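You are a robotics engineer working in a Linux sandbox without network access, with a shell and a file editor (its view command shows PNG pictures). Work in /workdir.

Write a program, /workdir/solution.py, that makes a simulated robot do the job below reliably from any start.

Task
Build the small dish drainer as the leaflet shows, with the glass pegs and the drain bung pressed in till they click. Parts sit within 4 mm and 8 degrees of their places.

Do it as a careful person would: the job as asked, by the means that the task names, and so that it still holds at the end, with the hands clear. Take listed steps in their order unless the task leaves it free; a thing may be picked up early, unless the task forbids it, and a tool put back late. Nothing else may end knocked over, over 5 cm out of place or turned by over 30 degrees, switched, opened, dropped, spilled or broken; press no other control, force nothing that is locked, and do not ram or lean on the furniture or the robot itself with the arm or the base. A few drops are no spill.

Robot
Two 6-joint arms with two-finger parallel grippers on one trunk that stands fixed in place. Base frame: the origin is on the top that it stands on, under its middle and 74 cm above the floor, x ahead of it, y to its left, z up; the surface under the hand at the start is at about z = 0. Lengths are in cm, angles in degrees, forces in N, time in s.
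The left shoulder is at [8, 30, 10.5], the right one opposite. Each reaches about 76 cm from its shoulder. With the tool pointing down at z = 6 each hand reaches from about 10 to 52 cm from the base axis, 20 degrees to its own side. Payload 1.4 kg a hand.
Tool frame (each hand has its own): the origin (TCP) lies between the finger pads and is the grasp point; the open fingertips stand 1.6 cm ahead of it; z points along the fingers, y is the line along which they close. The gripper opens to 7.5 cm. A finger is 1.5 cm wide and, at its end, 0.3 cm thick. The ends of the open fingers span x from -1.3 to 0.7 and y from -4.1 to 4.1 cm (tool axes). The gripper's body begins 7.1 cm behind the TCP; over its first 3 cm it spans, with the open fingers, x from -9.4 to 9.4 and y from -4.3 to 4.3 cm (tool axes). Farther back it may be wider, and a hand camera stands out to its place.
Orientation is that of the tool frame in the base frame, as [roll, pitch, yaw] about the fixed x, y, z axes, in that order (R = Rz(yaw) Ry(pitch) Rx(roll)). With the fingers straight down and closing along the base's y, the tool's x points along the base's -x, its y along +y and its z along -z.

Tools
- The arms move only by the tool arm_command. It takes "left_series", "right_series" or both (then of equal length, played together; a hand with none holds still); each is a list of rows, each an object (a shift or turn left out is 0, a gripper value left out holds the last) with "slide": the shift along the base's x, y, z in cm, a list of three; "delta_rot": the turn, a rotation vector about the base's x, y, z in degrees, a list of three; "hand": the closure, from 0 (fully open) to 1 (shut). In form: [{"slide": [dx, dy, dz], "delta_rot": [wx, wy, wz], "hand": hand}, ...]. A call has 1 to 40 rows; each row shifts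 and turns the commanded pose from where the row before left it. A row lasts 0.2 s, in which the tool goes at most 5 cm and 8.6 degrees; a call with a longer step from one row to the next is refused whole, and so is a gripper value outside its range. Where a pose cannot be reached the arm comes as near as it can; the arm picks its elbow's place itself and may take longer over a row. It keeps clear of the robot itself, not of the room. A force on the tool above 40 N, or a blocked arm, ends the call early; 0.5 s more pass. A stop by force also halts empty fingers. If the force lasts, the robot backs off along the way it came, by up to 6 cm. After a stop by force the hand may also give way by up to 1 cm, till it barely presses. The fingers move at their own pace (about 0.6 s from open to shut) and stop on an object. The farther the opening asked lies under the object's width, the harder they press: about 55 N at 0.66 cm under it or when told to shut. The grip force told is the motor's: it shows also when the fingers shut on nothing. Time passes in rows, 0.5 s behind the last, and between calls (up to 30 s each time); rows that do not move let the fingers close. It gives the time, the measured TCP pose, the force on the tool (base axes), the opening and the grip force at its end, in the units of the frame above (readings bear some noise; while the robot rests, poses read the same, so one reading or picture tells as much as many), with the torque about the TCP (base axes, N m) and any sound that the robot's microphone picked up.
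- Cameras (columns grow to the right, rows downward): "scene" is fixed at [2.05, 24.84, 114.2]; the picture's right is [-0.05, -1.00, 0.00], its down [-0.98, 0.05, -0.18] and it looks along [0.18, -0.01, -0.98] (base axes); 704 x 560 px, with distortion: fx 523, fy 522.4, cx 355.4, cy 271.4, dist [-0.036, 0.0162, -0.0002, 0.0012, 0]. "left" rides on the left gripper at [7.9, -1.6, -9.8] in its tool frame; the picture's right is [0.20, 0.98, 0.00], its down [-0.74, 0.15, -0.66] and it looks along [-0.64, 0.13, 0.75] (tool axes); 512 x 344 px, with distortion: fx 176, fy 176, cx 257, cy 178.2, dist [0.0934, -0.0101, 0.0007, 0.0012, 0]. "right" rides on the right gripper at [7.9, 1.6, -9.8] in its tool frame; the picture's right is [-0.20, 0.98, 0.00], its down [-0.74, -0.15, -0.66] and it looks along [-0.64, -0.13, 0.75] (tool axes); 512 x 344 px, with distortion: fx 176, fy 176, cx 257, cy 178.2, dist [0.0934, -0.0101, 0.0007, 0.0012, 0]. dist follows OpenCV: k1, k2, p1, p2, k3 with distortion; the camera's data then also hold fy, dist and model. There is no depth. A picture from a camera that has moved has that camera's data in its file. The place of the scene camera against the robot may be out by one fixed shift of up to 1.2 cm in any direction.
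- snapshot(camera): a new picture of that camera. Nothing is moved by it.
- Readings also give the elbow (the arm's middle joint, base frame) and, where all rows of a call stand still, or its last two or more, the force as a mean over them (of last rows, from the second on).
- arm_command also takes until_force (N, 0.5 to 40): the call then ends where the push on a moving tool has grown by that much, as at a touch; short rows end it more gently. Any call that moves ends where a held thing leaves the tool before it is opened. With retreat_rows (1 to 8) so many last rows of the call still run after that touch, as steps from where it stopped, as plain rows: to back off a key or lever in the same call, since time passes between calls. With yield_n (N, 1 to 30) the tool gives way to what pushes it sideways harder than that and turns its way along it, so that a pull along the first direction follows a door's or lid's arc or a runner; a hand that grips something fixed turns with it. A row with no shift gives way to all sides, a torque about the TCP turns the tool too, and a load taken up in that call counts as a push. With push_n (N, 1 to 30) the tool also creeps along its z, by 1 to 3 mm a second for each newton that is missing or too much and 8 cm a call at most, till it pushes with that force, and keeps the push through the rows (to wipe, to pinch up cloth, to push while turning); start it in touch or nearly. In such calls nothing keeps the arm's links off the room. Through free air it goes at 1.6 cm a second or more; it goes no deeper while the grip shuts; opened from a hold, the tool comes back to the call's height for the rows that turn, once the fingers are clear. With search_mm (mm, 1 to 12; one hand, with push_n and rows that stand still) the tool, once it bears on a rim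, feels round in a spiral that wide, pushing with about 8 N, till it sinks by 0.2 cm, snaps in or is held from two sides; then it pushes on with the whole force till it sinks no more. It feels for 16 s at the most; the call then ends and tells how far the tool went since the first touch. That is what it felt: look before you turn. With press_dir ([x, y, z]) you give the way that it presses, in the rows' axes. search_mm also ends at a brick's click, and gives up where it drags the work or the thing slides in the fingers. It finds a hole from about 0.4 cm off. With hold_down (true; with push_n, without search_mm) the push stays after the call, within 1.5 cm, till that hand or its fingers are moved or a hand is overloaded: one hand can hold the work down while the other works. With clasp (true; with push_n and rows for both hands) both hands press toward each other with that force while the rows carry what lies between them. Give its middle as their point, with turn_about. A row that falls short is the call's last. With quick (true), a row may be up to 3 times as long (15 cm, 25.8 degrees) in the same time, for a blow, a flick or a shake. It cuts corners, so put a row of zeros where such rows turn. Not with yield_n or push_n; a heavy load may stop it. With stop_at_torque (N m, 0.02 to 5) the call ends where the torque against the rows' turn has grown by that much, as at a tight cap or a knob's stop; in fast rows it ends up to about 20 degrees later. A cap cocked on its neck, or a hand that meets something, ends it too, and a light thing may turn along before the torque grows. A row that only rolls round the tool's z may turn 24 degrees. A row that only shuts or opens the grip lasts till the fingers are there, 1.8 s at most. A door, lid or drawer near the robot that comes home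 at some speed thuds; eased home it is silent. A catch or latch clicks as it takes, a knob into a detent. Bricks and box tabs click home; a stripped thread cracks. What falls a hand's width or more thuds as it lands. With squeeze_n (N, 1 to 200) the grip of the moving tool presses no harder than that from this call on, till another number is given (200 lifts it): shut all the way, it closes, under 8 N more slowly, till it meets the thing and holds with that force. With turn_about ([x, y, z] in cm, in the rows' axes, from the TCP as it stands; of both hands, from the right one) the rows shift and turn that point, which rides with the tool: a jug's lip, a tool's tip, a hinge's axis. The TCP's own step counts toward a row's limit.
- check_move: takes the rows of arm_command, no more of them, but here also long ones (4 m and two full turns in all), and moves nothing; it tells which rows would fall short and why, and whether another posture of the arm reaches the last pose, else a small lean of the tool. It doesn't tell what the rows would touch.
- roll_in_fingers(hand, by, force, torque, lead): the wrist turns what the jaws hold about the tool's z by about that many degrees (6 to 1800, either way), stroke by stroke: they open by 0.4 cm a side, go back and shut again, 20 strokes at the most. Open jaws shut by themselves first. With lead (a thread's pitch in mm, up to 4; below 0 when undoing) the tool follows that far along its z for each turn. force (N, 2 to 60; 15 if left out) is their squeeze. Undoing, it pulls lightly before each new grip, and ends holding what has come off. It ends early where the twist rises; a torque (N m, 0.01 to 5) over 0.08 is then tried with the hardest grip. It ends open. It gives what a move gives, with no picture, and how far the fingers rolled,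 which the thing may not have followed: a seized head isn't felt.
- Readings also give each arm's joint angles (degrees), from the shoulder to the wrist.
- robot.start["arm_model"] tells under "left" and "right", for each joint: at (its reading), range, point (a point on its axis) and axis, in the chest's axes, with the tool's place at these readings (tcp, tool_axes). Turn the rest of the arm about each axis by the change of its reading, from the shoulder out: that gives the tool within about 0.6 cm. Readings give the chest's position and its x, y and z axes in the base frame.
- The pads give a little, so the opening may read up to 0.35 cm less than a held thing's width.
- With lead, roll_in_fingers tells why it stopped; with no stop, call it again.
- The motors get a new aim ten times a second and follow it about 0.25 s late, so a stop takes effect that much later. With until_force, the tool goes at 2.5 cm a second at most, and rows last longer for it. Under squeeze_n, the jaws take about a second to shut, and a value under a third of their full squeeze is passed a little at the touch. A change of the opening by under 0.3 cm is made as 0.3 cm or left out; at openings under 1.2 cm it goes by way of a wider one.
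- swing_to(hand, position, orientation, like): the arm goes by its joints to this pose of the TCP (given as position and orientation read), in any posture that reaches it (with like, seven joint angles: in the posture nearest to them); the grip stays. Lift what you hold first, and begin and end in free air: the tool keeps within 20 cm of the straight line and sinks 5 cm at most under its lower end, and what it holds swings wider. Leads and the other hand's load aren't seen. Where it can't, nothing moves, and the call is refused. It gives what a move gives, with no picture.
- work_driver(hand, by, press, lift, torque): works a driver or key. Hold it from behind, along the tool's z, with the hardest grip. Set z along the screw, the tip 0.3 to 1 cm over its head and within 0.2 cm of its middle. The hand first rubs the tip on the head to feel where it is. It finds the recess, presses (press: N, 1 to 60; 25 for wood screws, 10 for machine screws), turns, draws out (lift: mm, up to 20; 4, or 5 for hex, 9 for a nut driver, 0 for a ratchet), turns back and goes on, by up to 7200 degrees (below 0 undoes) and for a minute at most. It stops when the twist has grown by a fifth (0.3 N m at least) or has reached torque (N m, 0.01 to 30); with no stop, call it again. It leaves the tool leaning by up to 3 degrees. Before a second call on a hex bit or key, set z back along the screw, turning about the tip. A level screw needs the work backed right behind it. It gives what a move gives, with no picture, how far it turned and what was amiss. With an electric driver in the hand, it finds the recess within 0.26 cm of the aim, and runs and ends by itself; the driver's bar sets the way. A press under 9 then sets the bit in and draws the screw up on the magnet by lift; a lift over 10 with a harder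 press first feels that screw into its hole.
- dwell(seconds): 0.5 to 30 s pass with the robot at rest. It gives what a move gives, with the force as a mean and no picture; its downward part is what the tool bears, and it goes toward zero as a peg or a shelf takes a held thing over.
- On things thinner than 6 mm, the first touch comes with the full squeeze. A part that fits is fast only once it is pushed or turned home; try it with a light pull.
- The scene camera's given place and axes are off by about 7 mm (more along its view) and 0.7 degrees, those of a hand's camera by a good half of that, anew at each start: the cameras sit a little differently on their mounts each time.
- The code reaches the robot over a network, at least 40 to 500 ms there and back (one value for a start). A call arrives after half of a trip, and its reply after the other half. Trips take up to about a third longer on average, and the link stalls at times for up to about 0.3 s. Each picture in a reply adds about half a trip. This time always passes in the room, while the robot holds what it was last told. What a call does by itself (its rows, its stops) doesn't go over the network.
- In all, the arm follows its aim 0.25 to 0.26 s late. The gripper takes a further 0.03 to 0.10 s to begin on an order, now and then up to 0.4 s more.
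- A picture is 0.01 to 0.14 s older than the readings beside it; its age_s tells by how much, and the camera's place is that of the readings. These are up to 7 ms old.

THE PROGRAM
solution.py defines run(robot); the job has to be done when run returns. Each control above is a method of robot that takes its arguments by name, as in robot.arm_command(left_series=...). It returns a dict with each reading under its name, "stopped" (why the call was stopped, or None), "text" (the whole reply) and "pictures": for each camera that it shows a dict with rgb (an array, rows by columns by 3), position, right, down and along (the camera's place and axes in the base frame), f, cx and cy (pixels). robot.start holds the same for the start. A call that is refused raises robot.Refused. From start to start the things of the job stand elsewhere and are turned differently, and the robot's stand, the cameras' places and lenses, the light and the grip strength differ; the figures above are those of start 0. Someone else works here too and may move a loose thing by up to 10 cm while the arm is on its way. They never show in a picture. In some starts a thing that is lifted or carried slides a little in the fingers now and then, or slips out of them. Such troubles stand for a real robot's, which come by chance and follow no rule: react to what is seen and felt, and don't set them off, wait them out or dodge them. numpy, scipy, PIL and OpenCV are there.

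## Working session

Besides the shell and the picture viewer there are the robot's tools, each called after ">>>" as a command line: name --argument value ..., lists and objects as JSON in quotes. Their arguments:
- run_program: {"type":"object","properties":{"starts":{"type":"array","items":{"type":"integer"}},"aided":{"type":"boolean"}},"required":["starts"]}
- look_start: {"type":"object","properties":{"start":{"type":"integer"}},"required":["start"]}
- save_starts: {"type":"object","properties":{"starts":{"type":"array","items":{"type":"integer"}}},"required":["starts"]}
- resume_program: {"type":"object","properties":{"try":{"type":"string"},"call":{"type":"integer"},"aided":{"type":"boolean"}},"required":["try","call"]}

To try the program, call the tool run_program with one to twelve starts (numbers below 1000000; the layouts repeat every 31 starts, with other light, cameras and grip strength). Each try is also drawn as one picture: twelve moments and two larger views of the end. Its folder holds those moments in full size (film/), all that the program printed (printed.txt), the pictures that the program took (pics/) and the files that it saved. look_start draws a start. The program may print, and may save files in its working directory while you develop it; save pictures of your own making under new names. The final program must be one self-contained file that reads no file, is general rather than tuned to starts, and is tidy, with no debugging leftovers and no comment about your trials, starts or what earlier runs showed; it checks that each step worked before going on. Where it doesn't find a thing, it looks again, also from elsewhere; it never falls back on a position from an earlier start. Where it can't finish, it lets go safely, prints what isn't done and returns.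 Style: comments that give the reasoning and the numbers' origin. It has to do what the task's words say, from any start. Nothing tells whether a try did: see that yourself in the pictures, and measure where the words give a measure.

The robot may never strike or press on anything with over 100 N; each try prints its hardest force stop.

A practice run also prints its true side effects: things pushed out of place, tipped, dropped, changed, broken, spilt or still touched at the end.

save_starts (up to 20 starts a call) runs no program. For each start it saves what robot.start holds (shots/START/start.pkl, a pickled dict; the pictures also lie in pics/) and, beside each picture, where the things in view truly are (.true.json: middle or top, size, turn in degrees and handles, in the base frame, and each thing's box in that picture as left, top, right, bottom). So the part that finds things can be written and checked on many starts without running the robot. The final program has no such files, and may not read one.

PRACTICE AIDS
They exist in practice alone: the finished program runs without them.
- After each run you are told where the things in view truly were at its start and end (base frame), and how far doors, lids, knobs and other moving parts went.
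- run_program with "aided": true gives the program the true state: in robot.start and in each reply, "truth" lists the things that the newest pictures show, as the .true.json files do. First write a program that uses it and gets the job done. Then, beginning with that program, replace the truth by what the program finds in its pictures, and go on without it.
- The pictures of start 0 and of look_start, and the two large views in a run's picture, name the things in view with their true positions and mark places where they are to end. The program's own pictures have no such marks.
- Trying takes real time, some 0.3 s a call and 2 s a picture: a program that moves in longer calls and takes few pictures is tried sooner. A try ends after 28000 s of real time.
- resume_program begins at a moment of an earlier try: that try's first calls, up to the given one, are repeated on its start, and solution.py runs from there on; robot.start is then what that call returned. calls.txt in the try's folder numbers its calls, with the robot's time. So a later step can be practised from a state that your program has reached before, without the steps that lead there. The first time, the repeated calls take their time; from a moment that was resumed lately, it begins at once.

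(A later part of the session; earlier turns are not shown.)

```bash
cd /workdir; cat src/2_shapes.py src/3_vision.py
```

```text
# ---------------------------------------------------------------------------------------------
# Shapes. Sizes were measured from hand-camera pictures of the kit. Every frame has its origin
# in the middle of the thing's underside and z up.
# ---------------------------------------------------------------------------------------------

# Colour weights whose sum over (inside - outside) is positive across an edge of that kind.
ANY = np.zeros(3)
LIGHT = np.ones(3) / 3
DARK = -LIGHT
WOOD = np.array([0.8, 0.0, -0.8])
TEAL = np.array([-1.5, 1.0, 0.5])
GREY = np.array([0.9, -3.0, 2.1])

POINT, TANGENT, FACE, BACK, KIND, RADIUS = (slice(k, k + 3) for k in range(0, 18, 3))


def spokes(count):
    angle = (np.arange(count) + 0.5) * 2 * np.pi / count
    return np.stack([np.cos(angle), np.sin(angle), 0 * angle], 1)


class Outline:
    """Short pieces of edge. Each has the thing's inside on its left, seen from outside.

    A piece shows only while its `face` looks toward the camera and its `back` away from it. With
    a `radius` it stands for the flank of a round bar that runs through its point.
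    """

    def __init__(self):
        self.rows = np.zeros((0, 16))

    def add(self, points, tangent, kind, face=(0, 0, 0), back=(0, 0, 0), radius=0):
        rows = np.zeros((len(points), 16))
        for column, value in zip((POINT, TANGENT, FACE, BACK, KIND, RADIUS),
                                 (points, tangent, face, back, kind, radius)):
            rows[:, column] = value
        self.rows = np.vstack([self.rows, rows])
        return self

    def line(self, a, b, kind, gap=0.5, **more):
        a, b = np.array(a, float), np.array(b, float)
        count = int(norm(b - a) / gap + 0.5) or 1
        along = (np.arange(count)[:, None] + 0.5) / count
        return self.add(a + along * (b - a), unit(b - a), kind, **more)

    def bar(self, a, b, radius, kind, gap=0.5):
        return self.line(a, b, kind, gap, radius=radius).line(b, a, kind, gap, radius=radius)

    def dome(self, centre, radius, kind, way, count=12):
        """The round end of an upright bar; `way` is 1 at its top and -1 at its foot."""
        out = spokes(count)
        return self.add(np.tile(centre, (count, 1)), np.cross(Z, out), kind, face=-way * out, radius=radius)

    def circle(self, centre, radius, kind, count=12, wall=0):
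        out = spokes(count)
        return self.add(centre + radius * out, np.cross(Z, out), kind, face=wall * out)

    def rectangle(self, centre, half, kind, wall=0, corner=0.1, gap=0.5, radius=0):
        """Level sides; `wall` 1 keeps those near the camera, -1 the far ones."""
        corners = np.array([[-1, -1, 0], [1, -1, 0], [1, 1, 0], [-1, 1, 0]]) * (*half, 0) + centre
        for a, b in zip(corners, np.roll(corners, -1, 0)):
            t = unit(b - a)
            self.line(a + corner * t, b - corner * t, kind, gap,
                      face=wall * np.cross(t, Z), radius=radius)
        return self

    def block(self, size, gap=0.7):
        """A wooden block: its foot and its lit top's edge in front, its top's edge behind."""
        *half, height = size
        self.rectangle(0 * Z, half, WOOD, 1, gap=gap)
        self.rectangle(height * Z, half, LIGHT, 1, gap=gap)
        return self.rectangle(height * Z, half, WOOD, -1, gap=gap)


def carry_rows(T, rows):
    rows = rows.copy()
    for column in (POINT, TANGENT, FACE, BACK):
        rows[:, column] = rows[:, column] @ T[:3, :3].T
    rows[:, POINT] += T[:3, 3]
    return rows


# Half length, half width and height.
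TRAY = (20, 12, 2.3)
RAIL = (13.7, 1.1, 1.8)
HOOP = (4.8, 0.3, 9.4)
CUP = (2.8, 5.5, 8.5)
DIVIDER = (2.45, 0.2, 10.5)
PEG = (0.8, 0.8, 10.6)
BUNG = (1.4, 1.4, 2.5)
HOOP_STAND = (11.7, 5.8, 3.0)
DIVIDER_STAND = (3.03, 2.52, 2.04)
PEG_STAND = (4.5, 4.5, 1.5)

FLOOR = 0.8                                     # the tray's floor
PINS = [(x, y, 2.1) for x in (-17.1, 8.1) for y in (0, 9)]
SOCKETS = [(x, -7.5, 2.08) for x in (-15.5, -8, -0.5, 7)]
RING = (15, -7.5, 1.48)
FRAME = (15, 4.5, 1.88)
HOLES = 3.4 * np.arange(-3, 4)                  # along a rail, and along the hoops' stand
LEG, BAR, WIRE = 4.5, 9.1, 0.26                 # a hoop: half its span, its bar's height, its radius


def tray_outline():
    edges = Outline()
    edges.rectangle(1.68 * Z, (19.75, 11.75), GREY, -1, corner=1.5, gap=0.8, radius=0.25)
    edges.rectangle(0.8 * Z, (20, 11.95), GREY, 1, corner=1.5, gap=0.8)
    for pin in PINS:
        edges.circle(pin, 0.38, LIGHT, 10)
    for socket in SOCKETS:
        edges.circle(socket - 0.06 * Z, 0.52, DARK, 12).circle(socket, 1.0, LIGHT, 18)
    edges.circle(RING, 1.48, LIGHT, 22).circle(RING - 0.06 * Z, 1.05, DARK, 16)
    edges.rectangle(FRAME, (3.18, 5.86), LIGHT, 1, gap=0.6)
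    return edges.rectangle(FRAME, (2.91, 5.59), DARK, -1, gap=0.6)


def rail_outline():
    edges = Outline().block(np.add(RAIL, (0.03, 0.03, 0)), 0.5)
    for x in HOLES:
        edges.circle((x, 0, RAIL[2] - 0.07), 0.3, DARK)
    for x in (-12.6, 12.6):
        edges.circle((x, 0, RAIL[2] - 0.07), 0.41, DARK)
    return edges


def hoop_outline():
    """Two legs, shoulders of 1.5 cm radius and a level bar."""
    edges, angle = Outline(), np.linspace(0, np.pi / 2, 5)
    half = np.c_[np.r_[LEG, LEG - 1.5 + 1.5 * np.cos(angle)], np.zeros(6),
                 np.r_[0, BAR - 1.5 + 1.5 * np.sin(angle)]]
    path = np.vstack([half, half[::-1] * (-1, 1, 1)])
    for a, b in zip(path, path[1:]):
        edges.bar(a, b, WIRE, ANY)
    for x in (-LEG, LEG):
        edges.dome((x, 0, WIRE), WIRE, ANY, -1, 8)
    return edges


def cup_outline():
    """The rim inside and out, the foot, and the four rounded corners."""
    edges, top = Outline(), CUP[2] * Z
    edges.rectangle(top, (2.79, 5.48), LIGHT, -1, corner=0.8, gap=0.4)
    edges.rectangle(top, (2.48, 5.18), DARK, corner=0.7, gap=0.4)
    edges.rectangle(0.1 * Z, (2.72, 5.39), LIGHT, 1, corner=0.8, gap=0.3)
    for x, y in itertools.product((-1, 1), repeat=2):
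        ends = np.array([(2.19 * x, 4.84 * y, 0.6), (2.19 * x, 4.84 * y, 8)])
        edges.line(*ends[::x * y], LIGHT, face=x * X, back=y * Y, radius=0.63)
        edges.line(*ends[::-x * y], LIGHT, face=y * Y, back=x * X, radius=0.63)
    return edges


def divider_outline():
    """A plate with bevelled upper corners. An edge is on its silhouette where one of the edge's
    two faces shows and the other does not."""
    edges, rim = Outline(), np.array([(2.42, 0, 0), (2.42, 0, 9.5), (1.82, 0, 10.47)])
    rim = np.vstack([rim, rim[::-1] * (-1, 1, 1)])
    for side, (start, end) in itertools.product((-1, 1), zip(rim, np.roll(rim, -1, 0))):
        narrow = np.cross(Y, unit(end - start))
        ends = np.array([start, end]) + side * DIVIDER[1] * Y
        edges.line(*ends[::-side], TEAL, 0.4, face=side * Y, back=narrow)
        edges.line(*ends[::side], TEAL, 0.4, face=narrow, back=side * Y)
    return edges


def peg_outline():
    """A tapering shaft with a round head, on a thinner stub."""
    edges = Outline().bar(0.2 * Z, 0.6 * Z, 0.55, TEAL, 0.2)
    for z in np.arange(1.6, 9.5):
        edges.bar(z * Z, (z + 1) * Z, 0.815 - 0.0125 * z, TEAL, 0.35)
    edges.circle(0 * Z, 0.47, TEAL, 14, wall=1).circle(1.28 * Z, 0.75, TEAL, 20, wall=1)
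    return edges.dome(9.85 * Z, 0.68, TEAL, 1, 20)


def bung_outline():
    """Only the silhouette shows. Seen aslant, the knob takes over from the flange's far side."""
    edges, out = Outline().circle(0.95 * Z, 1.37, DARK, 48, wall=1), spokes(48)
    edges.add(1.25 * Z + 1.37 * out, np.cross(Z, out), DARK, face=out + 0.65 * Z, back=out)
    out = spokes(24)
    return edges.add(2.5 * Z + 0.71 * out, np.cross(Z, out), DARK, face=-out - 0.4 * Z)


def box(size, x=0, y=0, z=0):
    """Middle and half widths of a box that stands at this place."""
    a, b, height = size
    return np.array([(x, y, z + height / 2), (a, b, height / 2)])


def sheet(a, b, z, gap=1.0):
    """Points over a level rectangle with these half widths."""
    xs, ys = (np.linspace(-h, h, 1 + int(2 * h / gap + 0.9)) for h in (a, b))
    return np.array([(x, y, z) for x in xs for y in ys])


def border(a, b, z, gap=1.0):
    points = sheet(a, b, z, gap)
    return points[(abs(points[:, :2]) > (a - 0.01, b - 0.01)).any(1)]


def lathed(*rings):
    """Points round the z axis, from (radius, height) pairs."""
    return np.vstack([radius * spokes(16) + z * Z for radius, z in rings])


def mirrored(*points):
    return np.vstack([np.multiply(points, (x, y, 1)) for x in (-1, 1) for y in (-1, 1)])


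class Solid:
    """A part as convex pieces, which gives its edges whichever way up it lies. `marks` are edges
    within its silhouette, and after one of the `flips` it looks much the same."""

    def __init__(self, kind, pieces, flips, marks=Outline()):
        self.kind, self.pieces, self.flips, self.marks = kind, pieces, flips, marks

    def outline(self, eye):
        sight = unit(self.pieces[0].mean(0) - eye)
        right = unit(np.cross(sight, (1, 0.7, 0.01)))

        def seen(points):
            return (points - eye) @ np.c_[right, np.cross(right, sight)] / ((points - eye) @ sight)[:, None]

        hulls, edges = [ConvexHull(seen(piece)) for piece in self.pieces], Outline()
        for piece, hull in zip(self.pieces, hulls):
            for a, b in zip(hull.vertices, np.roll(hull.vertices, -1)):
                edges.line(piece[a], piece[b], self.kind, 0.3)
        at = seen(edges.rows[:, POINT])
        bare = np.all([(at @ hull.equations[:, :2].T + hull.equations[:, 2]).max(1) > -1e-4
                       for hull in hulls], axis=0)
        return np.vstack([edges.rows[bare], self.marks.rows])


class Kind:
    """What a thing is like: its edges, its bulk, and patches (points, colour, weight) by which it
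    is first found. It looks the same after a turn by `repeat` degrees."""

    def __init__(self, name, outline, boxes, patches=(), repeat=180):
        self.name, self.outline, self.boxes = name, outline, boxes
        self.patches, self.repeat = patches, repeat
        a, b, self.top = np.max([middle + half for middle, half in boxes], axis=0)
        self.feet = np.array(list(itertools.product((-a, a), (-b, b), [0])))
        self.middle = self.top / 2 * Z

    def grains(self):
        """Points 5 mm apart that fill the thing, 2.5 mm within its faces."""
        if self.name == 'hoop':
            return self.outline.rows[:, POINT]
        inner = [(middle, np.maximum(half - 0.25, 0)) for middle, half in self.boxes]
        return np.vstack([middle + sheet(a, b, z, 0.5) for middle, (a, b, c) in inner
                          for z in np.linspace(-c, c, 1 + int(4 * c + 0.9))])


PEG_SEATS = [flat(x, y, z=0.3) for x in (-2.8, 2.8) for y in (-2.8, 2.8)]

tray_kind = Kind('base', tray_outline(), [box((20, 12, FLOOR))]
                 + [box((20, 0.25, 1.95), y=y) for y in (-11.75, 11.75)]
                 + [box((0.25, 12, 1.95), x=x) for x in (-19.75, 19.75)]
                 + [box((0.14, 5.86, FRAME[2]), FRAME[0] + x, FRAME[1]) for x in (-3.05, 3.05)]
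                 + [box((3.18, 0.14, FRAME[2]), FRAME[0], FRAME[1] + y) for y in (-5.73, 5.73)],
                 [(border(19, 11, 1.5), 'tray', 1), (sheet(16, 8, 1.5, 3), 'tray', 0.5),
                  (border(21.5, 13.5, 1.5), 'tray', -1)])
rail_kind = Kind('rail', rail_outline(), [box(RAIL)],
                 [(sheet(13, 0.5, 1.5), 'rail', 0.6), (border(14.5, 2.5, 1.5), 'rail', -0.6),
                  (np.outer((-13.2, 13.2), X) + 1.5 * Z, 'rail', 0.3),
                  (np.outer((-14.7, 14.7), X) + 1.5 * Z, 'rail', -0.3)])
hoop_kind = Kind('hoop', hoop_outline(), [box((0.3, 0.3, 9.1), x) for x in (-LEG, LEG)]
                 + [box((4.5, 0.3, 0.8), z=8.6)])
cup_kind = Kind('cup', cup_outline(), [box((2.8, 5.5, 0.25))]
                + [box((0.13, 5.5, 8.5), x) for x in (-2.67, 2.67)]
                + [box((2.8, 0.13, 8.5), y=y) for y in (-5.37, 5.37)],
                [(sheet(2.4, 5.1, 8), 'white', 0.5), (sheet(2.4, 5.1, 0.5), 'white', 0.5),
                 (border(4, 6.7, 0), 'table', 0.4), (border(4, 6.7, 8), 'white', -0.5)])
divider_kind = Kind('divider', divider_outline(), [box(DIVIDER)],
                    [(np.vstack([sheet(2, 0, z) for z in (3.5, 6.5, 9.5)]), 'teal', 1)])
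peg_kind = Kind('peg', peg_outline(), [box(PEG)], [(np.outer((3, 6, 9), Z), 'teal', 0.3)], repeat=1)
bung_kind = Kind('bung', bung_outline(), [box((1.4, 1.4, 0.3), z=0.95), box((0.9, 0.9, 1)), box((0.7, 0.7, 2.5))],
                 [(sheet(0.7, 0.7, 1.2, 0.5), 'black', 1), (border(2.3, 2.3, 1.2), 'black', -1.5),
                  (border(2.3, 2.3, 0), 'table', 0.3)], repeat=1)
hoop_stand_kind = Kind('hoop stand', Outline().block(HOOP_STAND), [box(HOOP_STAND)],
                       [(border(11.1, 5.3, 3), 'wood', 1), (sheet(9, 3, 3, 2), 'wood', 0.3),
                        (border(13, 7.1, 3), 'wood', -0.8)])
divider_stand_kind = Kind('divider stand', Outline().block(DIVIDER_STAND, 0.4), [box(DIVIDER_STAND)],
                          [(border(2.5, 1.8, 2), 'wood', 0.6), (border(4.3, 3.6, 2), 'wood', -0.5)])
peg_stand_kind = Kind('peg stand', Outline().block(PEG_STAND, 0.5), [box(PEG_STAND)],
                      [(border(4, 4, 1.5), 'wood', 1), (sheet(2, 2, 1.5), 'wood', 0.6),
                       (border(5.7, 5.7, 1.5), 'wood', -1)], repeat=90)

def rail_holes():
    edges = Outline()
    for x, way in itertools.product([*HOLES, -12.6, 12.6], (-1, 1)):
        out = spokes(12)
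        edges.add((x, 0, 0.9 + 0.83 * way) + (0.41 if abs(x) > 12 else 0.3) * out,
                  way * np.cross(Z, out), DARK, face=way * Z)
    return edges


def cup_mouth():
    edges = Outline().rectangle(CUP[2] * Z, (2.48, 5.18), DARK, corner=0.7, gap=0.3)
    edges.rows[:, FACE] = Z
    return edges


CUP_RIM = [(x, y, z) for z in (0, CUP[2]) for x, y in ((2.8, 4.85), (2.63, 5.3), (2.2, 5.48))]
SOLIDS = {
    rail_kind: Solid(WOOD, [mirrored((13.73, 1.13, 0), (13.73, 1.13, 1.8))],
                     [30 * X, 60 * X, 90 * X, -30 * X, -60 * X], rail_holes()),
    cup_kind: Solid(LIGHT, [mirrored(*CUP_RIM)], [180 * X], cup_mouth()),
    divider_kind: Solid(TEAL, [mirrored((2.42, 0.2, 0), (2.42, 0.2, 9.5), (1.82, 0.2, 10.47))], [180 * X]),
    peg_kind: Solid(TEAL, [lathed((0.8, 1.3), (0.68, 9.85), (0.55, 10.25), (0.25, 10.5)),
                           lathed((0.5, 0), (0.55, 1.3))], [180 * X]),
    bung_kind: Solid(DARK, [lathed((1.37, 0.95), (1.37, 1.25)), lathed((0.87, 0), (1, 0.3), (1, 1)),
                            lathed((0.71, 1), (0.71, 2.5))],
                     [*45 * spokes(6), *90 * spokes(8), *135 * spokes(6), 180 * X])}
PAINT = {rail_kind: 'rail', hoop_kind: 'wire', cup_kind: 'white', divider_kind: 'teal', peg_kind: 'teal',
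         bung_kind: 'spot'}

# The robot's own feet, which the hand has to keep away from.
mast_kind = Kind('mast', Outline(), [box((radius * a, radius * b, height)) for a, b, _ in spokes(16)[:4]
                                     for radius, height in ((5.2, 4), (3.4, 25))])
shoulder_kind = Kind('shoulder', Outline(), [box((3.6, 10, 1)), box((4, 4, 15))])


# ---------------------------------------------------------------------------------------------
# Pictures, and the fit of an outline to their edges
# ---------------------------------------------------------------------------------------------

# A finger in the tool frame, y counted from its pad, as two convex pieces.
FINGER = [np.array([(0.6, 0, 1.65), (0.6, 0.3, 1.65), (-1.0, 0, 1.6), (-1.0, 0.3, 1.6),
                    (0.6, 0, -1.4), (0.6, 0.82, -1.4), (-3.2, 0, -1.4), (-3.2, 0.8, -1.4)]),
          np.array([(0.6, 0, -1.4), (0.6, 0.82, -1.4), (-3.2, 0, -1.4), (-3.2, 0.8, -1.4),
                    (0.6, 0, -6.6), (0.6, 2.5, -5.3), (0.6, 2.5, -7), (-8.5, 0, -6.6),
                    (-8.5, 2.5, -6.6)])]


def fingers(opening):
    return [(piece + opening / 2 * Y) * (1, side, 1) for piece in FINGER for side in (-1, 1)]


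def finger_outline(opening):
    """The fingers' crisp edges; they show where the camera truly sits on its hand."""
    edges = Outline()
    for side in (-1, 1):
        for a, b, face in (((0.6, 0.38, 0.8), (0.6, 0.79, -1.3), 0),
                           ((0.6, 0.96, -1.63), (0.6, 2.35, -4.98), 0),
                           ((-4.76, 0.21, -3.16), (-1.53, 0, 0.46), -1),
                           ((0.6, 0, -1.3), (0.6, 0, 0.8), 1),
                           ((0.5, 0.04, 1.655), (0.5, 0.14, 1.655), 0)):
            ends = (np.array([a, b]) + opening / 2 * Y) * (1, side, 1)
            edges.line(*ends[::-side], DARK, 0.05 if b[2] > 1.6 else 0.15, face=face * side * Y)
    return edges.rows


class View:
    """One picture of a hand camera, with the arm's joints and opening at that moment."""

    def __init__(self, picture, arm):
        self.arm, self.opening = arm, arm.opening
        self.lens = [picture[key] for key in ('f', 'fy', 'cx', 'cy', 'dist')]
        self.rgb = cv2.GaussianBlur(picture['rgb'].astype(np.float32), (0, 0), 0.6)
        self.q = arm.told.solve(camera_of(picture) @ inv(arm.told_mount), arm.q, margin=-5)[0]
        self.rgb = self.rgb[:int(0.72 * len(self.rgb))]     # below that lies the gripper's body
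        self.blinds = [ConvexHull(carry(inv(arm.mount), piece)).equations
                       for piece in fingers(self.opening)]

    @property
    def camera(self):
        return self.arm.chain.forward(self.q) @ self.arm.mount

    def pixels(self, points):
        f, fy, cx, cy, (k1, k2, p1, p2, k3) = self.lens
        x, y = np.moveaxis(points[..., :2] / np.maximum(points[..., 2:], 0.5), -1, 0)
        r2 = np.minimum(x * x + y * y, 5)       # beyond the corners the polynomial folds back
        bulge = 1 + r2 * (k1 + r2 * (k2 + r2 * k3))
        return np.stack([cx + f * (x * bulge + 2 * p1 * x * y + p2 * (r2 + 2 * x * x)),
                         cy + fy * (y * bulge + 2 * p2 * x * y + p1 * (r2 + 2 * y * y))], -1)

    def shows(self, points):
        """Pixels of these points (camera frame), and which of them are in plain sight."""
        at, size = self.pixels(points), np.array(self.rgb.shape[1::-1])
        seen = (points[..., 2] > 2) & ((at >= 3) & (at <= size - 4)).all(-1)
        for planes in self.blinds:
            # Where each sight line enters and leaves a finger, taken 1.2 mm (2 px) too stout.
            slope = points[seen] @ planes[:, :3].T + 1e-9
            meets = (0.12 - planes[:, 3]) / slope
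            enters, leaves = np.where(slope < 0, meets, 0).max(1), np.where(slope > 0, meets, 1).min(1)
            seen[seen] = enters > leaves
        return at, seen

    def trace(self, rows, T):
        """Project outline rows: pixels, outward normals, which show, and pixels per motion."""
        R = T[:3, :3]
        points, tangent = carry(T, rows[:, POINT]), rows[:, TANGENT] @ R.T
        points = points + rows[:, RADIUS] * unit(np.cross(points, tangent))
        at, seen = self.shows(points)
        slope = np.stack([self.pixels(points + 0.01 * axis) - at for axis in (X, Y, Z)], 2) / 0.01
        along = unit((slope @ tangent[..., None])[..., 0])
        normal = along[:, ::-1] * (-1, 1)
        sight = unit(points) @ R
        seen &= ~rows[:, FACE].any(1) | ((rows[:, FACE] * sight).sum(1) < -0.03)
        seen &= (rows[:, BACK] * sight).sum(1) >= 0
        pull = (normal[:, None] @ slope)[:, 0] @ R
        return at, normal, seen, np.c_[pull, RAD * np.cross(rows[:, POINT], pull)]

    def contrast(self, at, normal, kinds, reach):
        """Edge strength at half-pixel steps across each piece, in units of the grain."""
        steps = np.arange(-2 * reach - 2, 2 * reach + 3) / 2
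        colours = 0
        for aside in (-0.8, 0, 0.8):
            spots = at[:, None] + steps[:, None] * normal[:, None]
            spots = (spots + aside * normal[:, None, ::-1] * (1, -1)).astype(np.float32)
            colours = colours + cv2.remap(self.rgb, spots, None, cv2.INTER_CUBIC,
                                          borderMode=cv2.BORDER_REPLICATE) / 3
        fall = colours[:, :-2] - colours[:, 2:]
        strength = np.where(kinds.any(1)[:, None], (fall * kinds[:, None]).sum(2),
                            norm(fall, axis=2) / 2)
        return steps[1:-1], strength / (1.5 + 0.02 * colours[:, 1:-1].mean(2))


def camera_of(picture):
    axes = np.transpose([picture[key] for key in ('right', 'down', 'along')])
    return pose(picture['position'], turn_of(axes))


class Fit:
    """An outline's pose before the camera, starting from `guess` with covariance `doubt`.

    `pose` is the result, `step` the motion from the guess, `weight` the inverse covariance that
    the picture alone gives it, and `share` the part of the `count` pieces in sight that met an edge.
    """

    def __init__(self, view, rows, guess, doubt):
        self.view, self.rows, self.guess = view, rows, guess
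        self.root = np.linalg.cholesky(doubt + 1e-9 * np.eye(6))
        self.x, self.weight, self.share, self.count = np.zeros(6), np.zeros((6, 6)), 0, 0
        if self.search():
            for reach in (4, 3, 2, 2):
                self.refine(reach)

    @property
    def step(self):
        return self.root @ self.x

    @property
    def pose(self):
        return self.guess @ pose(*self.step.reshape(2, 3))

    def measure(self, reach=None):
        at, normal, seen, J = self.view.trace(self.rows, self.pose)
        self.count = seen.sum()
        if self.count < 10:
            return None
        J = J[seen]
        reach = reach or int(np.clip(3 * np.percentile(norm(J @ self.root, axis=1), 80), 4, 30))
        return (J, *self.view.contrast(at[seen], normal[seen], self.rows[seen, KIND], reach))

    def search(self):
        """Draw poses from the doubt and close in on those that put most pieces on edges."""
        measured = self.measure()
        if measured is None:
            return False
        J, steps, strength = measured
        pieces = slice(None, None, 1 + len(J) // 250)
        J, strength = J[pieces] @ self.root, np.maximum(strength[pieces], 0)
        merit = (strength / (1.5 + strength)).astype(np.float32)
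        random, mean, root = np.random.default_rng(0), np.zeros(6), np.eye(6)
        for _ in range(6):
            drawn = mean + random.standard_normal((600, 6)) @ root.T
            slack = 1 + 2 * int(0.5 * np.median(norm(J @ root, axis=1)))
            wide = cv2.blur(cv2.dilate(merit, np.ones((1, slack))), (slack, 1))
            index = np.clip(2 * (drawn @ J.T - steps[0]) + 0.5, 0, len(steps) - 1).astype(int)
            score = wide[np.arange(len(J)), index].mean(1) - 0.004 * (drawn ** 2).sum(1)
            best = drawn[np.argsort(-score)[:30]]
            mean, root = best.mean(0), np.linalg.cholesky(np.cov(best.T) + 0.1 * root @ root.T)
        self.x = best[:5].mean(0)
        return True

    def refine(self, reach):
        """Least squares on each piece's nearest clear edge; stray ones fade out."""
        measured = self.measure(reach)
        if measured is None:
            self.share = 0
            return
        J, steps, strength = measured
        left, middle, right = strength[:, :-2], strength[:, 1:-1], strength[:, 2:]
        peak = (middle > left) & (middle >= right) & (middle > 0.5)
        merit = peak * np.sqrt(np.maximum(middle, 0)) * np.exp(-(steps[1:-1] / reach) ** 2)
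        pick = np.arange(len(J)), merit.argmax(1)
        left, middle, right = left[pick], middle[pick], right[pick]
        offset = steps[1:-1][pick[1]] + (right - left) / np.maximum(8 * middle - 4 * (left + right), 1e-6)
        trust = peak[pick] * np.clip(middle / 2, 0, 1)
        A, start = J @ self.root, self.x
        for _ in range(4):
            miss = offset - A @ (self.x - start)
            # Neighbouring pieces share their errors, so each counts as good to 0.7 px only.
            weight = trust / (1 + (4 * miss / reach) ** 2) / max(0.7, reach / 3) ** 2
            self.x = self.x + np.linalg.solve(A.T * weight @ A + np.eye(6),
                                              A.T @ (weight * miss) - self.x)
        self.weight = J.T * weight @ J
        self.share = np.mean((trust > 0.3) & (abs(miss) < 1))
```

```bash
cd /workdir; cat src/4_scene.py; cat dv.py; cat t.sh sayv.sh part.sh resc.sh build.sh
```

```text
# ---------------------------------------------------------------------------------------------
# The things on the table, and how they are found
# ---------------------------------------------------------------------------------------------

# By how many cm and degrees a calibrated camera still strays: over the tray, and at full reach.
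WOBBLE, STRAY = (0.07, 0.2), (0.15, 0.35)

# Shares of an outline that meet edges: true poses reach 0.75 to 1 and false ones stay under 0.5,
# except for long things that are shifted along themselves.
GOOD, SURE = 0.6, 0.88

# Against the green table, which cancels each camera's colour cast: log(red / green),
# log(blue / green), the tolerance of these, and the range of log brightness.
COLOURS = {'table': (0.0, 0.02, 0.05, -1.0, 1.0), 'tray': (0.04, 0.21, 0.05, -1.2, 0.2),
           'rail': (0.34, -0.36, 0.11, -1.5, 2.0), 'wood': (0.26, -0.15, 0.09, -1.5, 2.0),
           'white': (0.1, 0.1, 0.035, -0.8, 2.0), 'teal': (-0.56, 0.05, 0.2, -1.5, 2.0),
           'black': (0.08, 0.12, 0.12, -9.0, -0.75), 'spot': (0.08, 0.14, 0.05, -9.0, -0.75),
           'wire': (0.1, 0.07, 0.12, -0.6, 9.0)}


def tones(rgb):
    red, green, blue = np.moveaxis(np.log(np.maximum(rgb, 0) + 3), -1, 0)
    return np.stack([red - green, blue - green, green], -1)


def table_colour(views):
    """The middle of all mildly green pixels; wood is redder and the teal parts far greener."""
    seen = np.vstack([tones(view.rgb.reshape(-1, 3)[::5]) for view in views])
    red, blue = seen[:, 0], seen[:, 1]
    green = (red > -0.3) & (red < 0.08) & (red + blue < -0.16)
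    return np.median(seen[green] if green.sum() > 200 else seen, axis=0)


def colour_map(view, colour):
    """How well each pixel shows this colour, from 0 to 1."""
    tone = tones(view.rgb) - view.arm.table
    red, blue, tolerance, darkest, brightest = COLOURS[colour]
    match = np.clip(2 - norm(tone[..., :2] - (red, blue), axis=-1) / tolerance, 0, 1)
    if colour == 'wire':    # chrome has little colour of its own, but differs from its background
        around = cv2.medianBlur(view.rgb.astype(np.uint8), 17)
        apart = norm(view.rgb - around, axis=-1) / (6 + 0.12 * around.mean(-1))
        match = (0.6 + 0.4 * match) * np.clip(apart - 0.3, 0, 1)
    if colour == 'spot':    # black that is also darker than its background, which may be the tray
        around = tones(cv2.medianBlur(view.rgb.astype(np.uint8), 61)) - view.arm.table
        match *= np.clip((around - tone)[..., 2] / 0.4, 0, 1)
    return np.float32(match * (tone[..., 2] > darkest) * (tone[..., 2] < brightest))


def likeness(view, points, colour, known=()):
    """How well the picture shows this colour at these world points: 0 to 1, or nan if they are
    unseen or in line with one of the `known` things."""
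    match, eye = colour_map(view, colour), inv(view.camera)
    for thing in known:
        local = carry(eye @ thing.pose, thing.kind.grains)
        for at, depth in zip(view.pixels(local), local[:, 2]):
            if depth > 2:
                cv2.circle(match, at.round().astype(int), int(2 + 0.35 * view.lens[0] / depth), np.nan, -1)
    local = carry(eye, points)
    at, seen = view.shows(local)
    match = cv2.remap(match, at.astype(np.float32), None, cv2.INTER_LINEAR)
    # Flat sight lines cross too many other things.
    steep = view.camera[2, 3] - points[..., 2] > 0.35 * norm(local, axis=-1)
    return np.where(seen & steep, match, np.nan)


def candidates(views, patches, repeat, centre, reach, others=(), berth=0, count=5):
    """Poses on the free table near `centre` at which these colour patches fit best."""
    gap = 0.5
    margin = int(max(norm(points[:, :2], axis=1).max() for points, _, _ in patches) / gap) + 1
    half = int(reach / gap) + margin
    grid = np.stack(np.meshgrid(*(c + gap * np.arange(-half, half + 1) for c in centre[:2]), [0]), -1)[:, :, 0]
    layers = {}
    for points, colour, weight in patches:
        for point in points:
            layers.setdefault((colour, round(point[2], 1)), []).append([*point, weight / len(points)])
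    yaws = np.arange(0, repeat, min(10, 120 / margin))
    scores = np.zeros((len(yaws), *grid.shape[:2]), np.float32)
    for (colour, z), points in layers.items():
        points = np.array(points)
        seen = np.array([likeness(view, grid + z * Z, colour) for view in views])
        sights, seen = (~np.isnan(seen)).sum(0), np.nan_to_num(seen)
        # Bare table is often hidden behind things, so one sight of it is enough.
        layer = seen.max(0) if colour == 'table' else seen.sum(0) / np.maximum(sights, 1)
        layer = np.where(sights > 0, layer, 0.25).astype(np.float32)
        for score, yaw in zip(scores, yaws):
            column, row, _ = (margin + carry(flat(0, 0, yaw), points[:, :3]) / gap).round().astype(int).T
            kernel = np.zeros((2 * margin + 1,) * 2, np.float32)
            np.add.at(kernel, (row, column), points[:, 3])
            score += cv2.filter2D(layer, -1, kernel)
    free = abs(grid - centre)[..., :2].max(-1) <= reach
    for other in others:
        free &= distance(other, grid) > berth
    best = free * scores.max(0) / sum(max(weight, 0) for _, _, weight in patches)
    for _ in range(count):
        row, column = np.unravel_index(best.argmax(), best.shape)
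        if best[row, column] < 0.35:
            return
        yield flat(*grid[row, column, :2], yaws[scores[:, row, column].argmax()])
        best[norm(grid - grid[row, column], axis=-1) < 2 + 0.15 * margin * gap] = 0


def turns(degrees):
    return Rotation.from_rotvec(degrees.reshape(-1, 3), degrees=True).as_matrix().reshape(*degrees.shape, 3)


class Cloud:
    """The space round `centre` in 4 mm cells: how well all views give each cell a part's colour.
    The part lies where it fills such cells and leaves those round it empty."""
    GAP = 0.4

    def __init__(self, views, kind, centre, reach, others):
        self.kind, self.random = kind, np.random.default_rng(0)
        self.size = (np.array([2 * reach, 2 * reach, TALLEST + 1]) / self.GAP).astype(int)
        self.corner = np.r_[centre[:2] - reach, -1.5 * self.GAP]
        cells = np.indices(self.size).transpose(1, 2, 3, 0).reshape(-1, self.size[2], 3)
        self.grid = self.corner + self.GAP * (cells + 0.5)
        alike = [other for other in others if PAINT.get(other.kind) == PAINT[kind]]
        seen = np.array([likeness(view, self.grid, PAINT[kind], alike) for view in views])
        filled = np.nansum(seen, axis=0) / ((~np.isnan(seen)).sum(0) + 1.5)
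        for other in others:
            near = norm((self.grid[:, 0] - other.pose[:3, 3])[:, :2], axis=1) < norm(other.kind.feet[0]) + 1
            filled[near] *= distance(other, self.grid[near] + 0.2 * Z) > 0
        filled[:, 0] = -1
        self.filled = filled.reshape(self.size)
        around = self.random.uniform(kind.feet[0] - 1.3, kind.feet[-1] + 2 * kind.middle + 1.3, (9000, 3))
        away = distance(Thing(kind, None, np.eye(4)), around)
        inside = self.random.permutation(np.resize(kind.grains, (max(50, len(kind.grains)), 3)))
        self.points = np.vstack([inside[:50], around[(away > 0.7) & (away < 1.3)][:50]]) - kind.middle

    def score(self, R, t):
        index = ((R @ self.points.T).swapaxes(-1, -2) + (t - self.corner)[..., None, :]) / self.GAP
        found = self.filled[tuple(np.moveaxis(np.clip(index.astype(int), 0, self.size - 1), -1, 0))]
        return found[..., :50].mean(-1) - 0.8 * np.maximum(found[..., 50:], 0).mean(-1)

    def best(self, R, t, count):
        """The best poses that differ from each other."""
        scores, kept = self.score(R, t), []
        order = np.argsort(-scores)[:5000]
        while len(order) and len(kept) < count:
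            kept.append(order[0])
            order = order[norm(t[order] - t[order[0]], axis=1)
                          + 2 * norm(R[order, :, 2] - R[order[0], :, 2], axis=1) > 2]
        return R[kept], t[kept]

    def postures(self, count=6, starts=60000):
        """Random starts near the quarter turns are improved step by step."""
        random, kind = self.random, self.kind
        R = (turns(random.normal(0, (10, 10, 0), (starts, 3))) @ turns(random.uniform(0, 360, (starts, 1)) * Z)
             @ turns(90 * np.array([0 * X, X, X, Y, 2 * X])[random.integers(0, 5, starts)]))
        odds = np.maximum(self.filled.ravel(), 0.01).astype(float) ** 4
        t = (self.grid.reshape(-1, 3)[random.choice(len(odds), starts, p=odds / odds.sum())]
             - (R @ self.points[random.integers(0, 50, starts), :, None])[..., 0])
        R, t = self.best(R, t, 200)
        levers = np.sqrt((self.points ** 2).mean(0).sum() - (self.points ** 2).mean(0))
        for step in np.geomspace(0.7, 0.12, 14):
            shifts, swings = random.normal(0, step, (2, len(t), 80, 3)) * np.linspace(0, 1, 80)[:, None]
            R, t = R[:, None] @ turns(swings / levers / RAD), t[:, None] + shifts
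            pick = np.arange(len(t)), self.score(R, t).argmax(1)
            R, t = R[pick], t[pick]
        return [pose(shift, turn_of(turn)) @ pose(-kind.middle) for turn, shift in zip(*self.best(R, t, count))]


def agreement(fits):
    """The share of edges met over several views. A few can match by chance, so ten that missed
    are counted in."""
    return sum(fit.share * fit.count for fit in fits) / (10 + sum(fit.count for fit in fits))


class Thing:
    """A part or a stand. It rests on the table (no parent), in another thing, or in a hand."""

    def __init__(self, kind, parent=None, local=None):
        self.kind, self.parent, self.local = kind, parent, local
        self.missing, self.fallen = local is None, False

    @property
    def pose(self):
        return self.local if self.parent is None else self.parent.pose @ self.local

    @property
    def root(self):
        return self.parent.root if isinstance(self.parent, Thing) else self

    def within(self, other):
        return self is other or isinstance(self.parent, Thing) and self.parent.within(other)


class Scene:
    GROUND = np.mgrid[-20:80, -80:100, 0:1][..., 0].transpose(1, 2, 0)     # a point per cm

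    def __init__(self):
        self.things, self.bare = [], np.zeros(self.GROUND.shape[:2], bool)

    def add(self, *details):
        self.things.append(Thing(*details))
        return self.things[-1]

    def placed(self):
        return [thing for thing in self.things if thing.root.local is not None]

    def cells(self, points):
        cells = np.clip((points - self.GROUND[0, 0])[:, :2].round(), 0, np.subtract(self.bare.shape, 1))
        return tuple(cells.astype(int).T)

    def note_table(self, view):
        self.bare |= likeness(view, self.GROUND, 'table') > 0.5

    def strange_ground(self):
        """Cells on or beside which something unknown may stand: no bare table was seen there."""
        for thing in self.placed():     # what a known thing covers stays known once it is taken
            if not thing.fallen:
                self.bare |= distance(thing, self.GROUND + 0.5 * Z) < 2
        strange = cv2.morphologyEx(np.uint8(~self.bare), cv2.MORPH_OPEN, np.ones((3, 3)))
        return cv2.dilate(strange, np.ones((3, 3)))

    def outline(self, view, thing, members=None):
        """The edges of a thing and of what it holds, in its own frame, less those behind others."""
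        eye, known, rows = view.camera[:3, 3], [(other, other.pose) for other in self.placed()], []
        for member, T in known:
            if member in members if members else member.within(thing):
                edges = member.kind.outline.rows
                if member.fallen and member.kind in SOLIDS:
                    edges = SOLIDS[member.kind].outline(carry(inv(T), eye))
                points = carry(T, edges[:, POINT])
                clear = np.ones(len(points), bool)
                for other, U in known:
                    if other is not member and not other.missing:
                        start = carry(inv(U), eye)
                        ray = carry(inv(U), points) - start + 1e-9
                        for middle, half in other.kind.boxes:
                            sides = np.array([(middle + s * (half + 0.1) - start) / ray for s in (-1, 1)])
                            enters, leaves = sides.min(0).max(1), sides.max(0).min(1)
                            clear &= (enters > leaves) | (enters > 0.985) | (leaves < 0)
                rows.append(carry_rows(inv(thing.pose) @ T, edges[clear]))
        return np.vstack(rows)

    def fit(self, view, thing, shift, turn, members=None):
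        """Fit a thing that stands level, within about `shift` and `turn` of its known pose."""
        guess = inv(view.camera) @ thing.pose
        own = spread((shift, shift, 0.01), (0.01, 0.01, turn * (thing.kind.repeat > 1) + 0.01))
        doubt = own + spread(*STRAY, inv(guess))
        fit = Fit(view, self.outline(view, thing, members), guess, doubt)
        x, y, _, _, _, yaw = own @ inv(doubt) @ fit.step
        fit.level, fit.seen = thing.pose @ flat(x, y, yaw), view.camera @ fit.pose
        return fit

    def confirm(self, views, thing, shift, turn):
        """Refine a loose thing's pose in the nearest views; the share of its edges that they show."""
        near = sorted(views, key=lambda view: -view.trace(
            thing.kind.outline.rows, inv(view.camera) @ thing.pose)[2].sum()
            / norm(view.camera[:3, 3] - thing.pose[:3, 3]))[:3]
        thing.local = max((self.fit(view, thing, shift, turn) for view in near),
                          key=lambda fit: fit.count * (fit.share - 0.5)).level
        return agreement([self.fit(view, thing, 0.2, 1) for view in near])

    def pin(self, views, thing, own):
        """The same for a thing that may lie any way up. Its covariance `own` shrinks view by view,
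        as in a Kalman filter."""
        for _ in range(2):
            fits = []
            for view in views:
                guess = inv(view.camera) @ thing.pose
                doubt = own + spread(*STRAY, inv(guess))
                fits.append(Fit(view, self.outline(view, thing), guess, doubt))
                if fits[-1].share > 0.4:
                    gain = own @ inv(doubt)
                    thing.local = thing.local @ pose(*(gain @ fits[-1].step).reshape(2, 3))
                    own = own - gain @ (doubt - inv(inv(doubt) + fits[-1].weight)) @ gain.T
        return fits

    def drop(self, part, most=3):
        """How far a part would sink before it rests on something; -1 if it reaches into it."""
        falls = np.arange(-1, most, 0.1)
        points = carry(part.pose, part.kind.grains) - falls[:, None, None] * Z
        room = np.min([points[..., 2]] + [distance(other, points) for other in self.placed()
                                          if other is not part], axis=0).min(1)
        free = room > 0.2
        rests = falls[:-1][free[:-1] & ~free[1:]]
        return rests[abs(rests).argmin()] if len(rests) else most if free.all() else -1

    def trace(self, views, part, centre, hunches):
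        """Where a fallen part may lie near `centre`: merits, shares of edges met, and poses, the
        best first. The `hunches` are tried along with what its colour suggests."""
        kind, about, found = part.kind, pose(part.kind.middle), []
        part.parent, part.fallen = None, True
        strange = self.strange_ground()     # the leaflet's pictures can pass for parts

        def leading(count):
            return sorted(found, key=lambda entry: -entry[0])[:count]

        def consider(T, trusted=False):
            part.local = squared(kind, T)
            if kind in SOLIDS and not trusted and -1 < (sink := self.drop(part)) < 1.5:
                part.local = shifted(part.local, -sink * Z)
            fits = self.pin(views, part, spread(0.3, 15 if kind is bung_kind else 4, about))
            # Seen edge-on, a hoop looks like any straight line.
            open_ = [kind is not hoop_kind or min(1, 3 * abs(unit(fit.pose[:3, 3]) @ fit.pose[:3, 1]))
                     for fit in fits]
            merit = np.dot(open_, [fit.count * (fit.share - 0.45) for fit in fits])
            doubt = 0 if trusted else 0.1 + np.clip(abs(self.drop(part)) - 0.6, 0, 2) / 4
            astray = strange[self.cells(carry(part.pose, kind.grains))].mean()
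            found.append((merit * (1 - doubt) * (1 - 0.9 * astray), agreement(fits), squared(kind, part.local)))

        others = [other for other in self.placed() if other is not part and not other.missing]
        for reach in (9, 25):
            cloud = Cloud(views, kind, centre, reach, others)
            cloud.filled[strange[self.cells(cloud.grid[:, 0])].reshape(cloud.size[:2]) > 0, 1:] *= 0.5
            for T in cloud.postures():
                consider(T)
        for _, _, T in leading(2) * (kind in SOLIDS):
            for flip in SOLIDS[kind].flips:
                consider(T @ about @ pose(turn=flip) @ inv(about))
        for _, _, T in leading(6):
            consider(T)
        for T in hunches:
            consider(T, trusted=True)
        return leading(20)

    def find(self, views, thing, centre, reach, least=GOOD):
        """Search for a loose thing by colour, and accept the place where its edges agree best."""
        before, found = thing.local, None
        others = [other for other in self.placed() if other.root is not thing and other.parent is None]
        patches = list(thing.kind.patches)
        for part in self.things:
            if part.parent is thing and thing.kind is not tray_kind:
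                patches += [(carry(part.local, points), *rest) for points, *rest in part.kind.patches]
        berth = min(thing.kind.boxes[0][1][:2]) - 0.5
        for thing.local in candidates(views, patches, thing.kind.repeat, centre, reach, others, berth):
            if thing.kind is tray_kind and abs(yaw_of(inv(before) @ thing.local)) > 90:
                thing.local = thing.local @ flat(0, 0, 180)
            share = self.confirm(views, thing, 0.5, 4)
            if share > least:
                least, found = share, thing.local
            if share > SURE:
                break
        thing.local = before if found is None else found
        thing.missing &= found is None
        return found is not None


def squared(kind, T):
    """The same pose, told so that a rail's z points upward and a round part's y is level."""
    if kind is rail_kind and T[2, 2] < 0:
        return T @ pose(kind.top * Z, 180 * X)
    return T @ flat(0, 0, np.arctan2(T[2, 1], T[2, 0]) / RAD) if kind.repeat == 1 else T


def distance(thing, points):
    """From world points to a thing's bulk."""
    local = carry(inv(thing.pose), points)
    return np.min([norm(np.maximum(abs(local - middle) - half, 0), axis=-1)
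                   for middle, half in thing.kind.boxes], axis=0)
# offline helpers on top of the program's own classes
import pickle,glob,sys
import numpy as np,cv2
np.set_printoptions(precision=2,suppress=True,linewidth=200)
for f in sorted(glob.glob('/workdir/src/[1-9]_*.py')): exec(compile(open(f).read(),f,'exec'))
from mont import mont
def draw(view,items,s=3,crop=True,size=460,gamma=.7,rgb=None):
    im=(255*((view.rgb if rgb is None else rgb)[:,:,::-1].clip(0,255)/255.)**gamma).astype(np.uint8);U=[]
    for o,T in items:
        at,n,seen,J=view.trace(getattr(o,'rows',o),T);U.append(at[seen])
    A=np.vstack(U+[np.zeros((0,2))])
    if crop is True and len(A):
        lo=A.min(0)-8;hi=A.max(0)+8;c=(lo+hi)/2;s=size/max(hi-lo);W=H=size
    elif crop and crop is not True:
        c=np.array(crop[:2]);s=size/crop[2];W=H=size
    else: c=np.array([256,125]);W,H=int(512*s),int(250*s)
    M=np.array([[s,0,W/2-c[0]*s],[0,s,H/2-c[1]*s]]);im=cv2.warpAffine(im,M,(W,H),flags=cv2.INTER_CUBIC)
    for u,col in zip(U,[(0,0,255),(0,255,255),(255,0,255),(255,255,0)]*9):
        for p in u@M[:,:2].T+M[:,2]: cv2.circle(im,(int(p[0]*16),int(p[1]*16)),13,col,-1,cv2.LINE_AA,4)
    return im
def label(im,t): cv2.putText(im,str(t),(4,16),0,.55,(0,255,255),1,cv2.LINE_AA);return im
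def page(ims,cols=4,name='m'): mont(ims,f'/workdir/v/{name}.png',cols,1,False,1)
class Fake:
    def __init__(s,start): s.start=start
def load(run,calibrated=False):
    d=pickle.load(open(f'/workdir/runs/{run}/log.pkl','rb'));r=Fake(d['start']);arms={s:Arm(r,s) for s in('left','right')}
    def view(i,cal=calibrated):
        e=d['log'][i];a=arms[e['side']];a.q=e['q'];a.opening=e['opening']
        if cal: a.chain.offsets=e['offsets'];a.chain.stand=e['stand'];a.mount=e['mount']
        v=View(e['pic'],a);v.e=e;v.raw=e['pic']['rgb'];return v
    return r,arms,view,d['log']
def truth(s):
    import json
    o={}
    for f in glob.glob(f'/workdir/shots/{s%31}/pics/*.true.json'):
        for t in json.load(open(f))['things']:
            if t['centre'] not in [u['centre'] for u in o.get(t['name'],[])]: o.setdefault(t['name'],[]).append(t)
    return o
def fits(run,ids,crop=None,size=460,cols=4,which=None,gamma=.7,bare=False):
    r,arms,view,L=load(run,True);o=[]
    for i in ids:
        v=view(i);F=v.e['fits'];F=F if which is None else [F[k] for k in which if -len(F)<=k<len(F)]
        o.append(label(draw(v,[] if bare else [(f['rows'],f['pose']) for f in F],size/512,crop or False,size,gamma,v.raw),f"{i} {v.e['tag']}"))
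    page(o,cols)
def shapefit(obs,make,p0,sd,iters=6,quiet=False):
    """obs: list of (view, T_cam_from_obj guess, doubt 6x6, keep(rows)->mask or None); make(p)->rows. Per-view pose + shared shape."""
    p0=np.array(p0,float);p=p0.copy();sd=np.array(sd,float);n=len(p);xs=[np.zeros(6) for _ in obs]
    for it in range(iters):
        reach=4 if it<2 else 3 if it<4 else 2
        rows=make(p);D=[]
        for k in range(n):
            q=p.copy();q[k]+=1e-4;D.append(make(q))
        N=n+6*len(obs);H=np.zeros((N,N));g=np.zeros(N);H[:n,:n]=np.diag(sd**-2.);g[:n]=-(p-p0)/sd**2;sh=[]
        for i,(v,G,C,keep) in enumerate(obs):
            T=G@pose(*xs[i].reshape(2,3));at,nr,seen,J=v.trace(rows,T)
            if keep is not None: seen&=keep(rows)
            Jp=np.stack([((v.trace(d,T)[0]-at)*nr).sum(1)/1e-4 if len(d)==len(rows) else 0*at[:,0] for d in D],1)[seen]
            steps,st=v.contrast(at[seen],nr[seen],rows[seen,KIND],reach)
            l,m,r=st[:,:-2],st[:,1:-1],st[:,2:];pk=(m>l)&(m>=r)&(m>.5);me=pk*np.sqrt(np.maximum(m,0))*np.exp(-(steps[1:-1]/reach)**2)
            k=np.arange(len(m)),me.argmax(1);l,m,r=l[k],m[k],r[k];off=steps[1:-1][k[1]]+(r-l)/np.maximum(8*m-4*(l+r),1e-6)
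            w=pk[k]*np.clip(m/2,0,1)/(1+(3*off/reach)**2)/.5
            A=np.zeros((len(off),N));A[:,:n]=Jp;sl=slice(n+6*i,n+6*i+6);A[:,sl]=J[seen];Ci=inv(C+1e-9*np.eye(6))
            H+=A.T*w@A;g+=A.T@(w*off);H[sl,sl]+=Ci;g[sl]-=Ci@xs[i];sh.append(np.mean((w>.3)&(abs(off)<1)))
        d=np.linalg.solve(H,g);p+=d[:n]
        for i in range(len(obs)):xs[i]=xs[i]+d[n+6*i:n+6*i+6]
    if not quiet:
        with np.printoptions(precision=3): print('p',p,'\nsd',np.sqrt(np.diag(inv(H))[:n]))
        print('share',np.array(sh))
    return p,[G@pose(*x.reshape(2,3)) for (v,G,C,k),x in zip(obs,xs)]
def rect(e,c,half,kind,wall,corner,n,radius=0):
    for s in(-1,1):
        a,b=half
        e.add(c+np.c_[np.linspace(corner-a,a-corner,n[0]),np.full(n[0],s*b),np.zeros(n[0])],-s*X,kind,face=wall*s*Y,radius=radius)
        e.add(c+np.c_[np.full(n[1],s*a),np.linspace(corner-b,b-corner,n[1]),np.zeros(n[1])],s*Y,kind,face=wall*s*X,radius=radius)
def seg(e,a,b,n,kind,**m):
    a,b=np.array(a,float),np.array(b,float);e.add(a+(np.arange(n)[:,None]+.5)/n*(b-a),unit(b-a),kind,**m)
def named(P,f): return lambda p:f(type('G',(),dict(zip(P,p))))
def run_fit(obs,P,SD,f,iters=8):
    mk=named(P,f);p,Ts=shapefit(obs,mk,list(P.values()),[SD.get(k,.3) for k in P],iters)
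    print(' '.join('%s %.2f'%(k,x) for k,x in zip(P,p)));return mk(p),Ts
#!/bin/bash
# runs stdin as a dev script with dv loaded
cd /workdir; rm -f v/m.png; (echo "from dv import *"; cat) > t_.py; python3 t_.py
#!/bin/bash
# compact view of a run's say.txt
sed 's/\[ */[/g; s/ *\]/]/g; s/  */ /g; s/\([[ -]\)0\./\1./g; s/-\.\([] ]\)/0\1/g; s/; the commanded pose now lies.*//' /workdir/runs/$1/say.txt
#!/bin/bash
# part.sh RUN KIND [from] [to]: compact log of these blocks
./sayv.sh $1 | awk -v k="$2" -v a="${3:-1}" -v b="${4:-99}" '/^== /{on=0; if($2==k){n++; on=(n>=a&&n<=b)}} on' | sed -E "s/stopped in row.*asked//; s/ L[0-9.]+//g; s/ x \[[^]]*\]//; s/ raw \[[^]]*\]//; s/, 'press_dir': \[0, 0, -1\]//" | grep -v "^ >.*until_force': 4} *$" | cut -c1-${W:-230}
#!/bin/bash
# the rescue's lines of a run
for r in $(ls runs | grep "^$1"); do echo "# $r"; ./sayv.sh $r | sed -E 's/ L[0-9.]+//g; s/ x \[[^]]*\] \[[^]]*\]//' | awk '/^== /{on=($3>0); h=$0; if(on)print h} /DROP/{print h, $0} on && /TRACE|LIES|HOME|plan|stoop|pinched|inhand|SET|PECK|placed|NOTE f|BARRED|TROUBLE/' | sed -E 's/ ?>[0-9]+ t[0-9]+.*asked//' | cut -c1-${W:-170}; done
#!/bin/bash
# build.sh [extra dev files...]: concatenates the sources into solution.py
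cd /workdir; cat src/[1-9]_*.py "$@" > solution.py; python3 -m py_compile solution.py && wc -l solution.py
```

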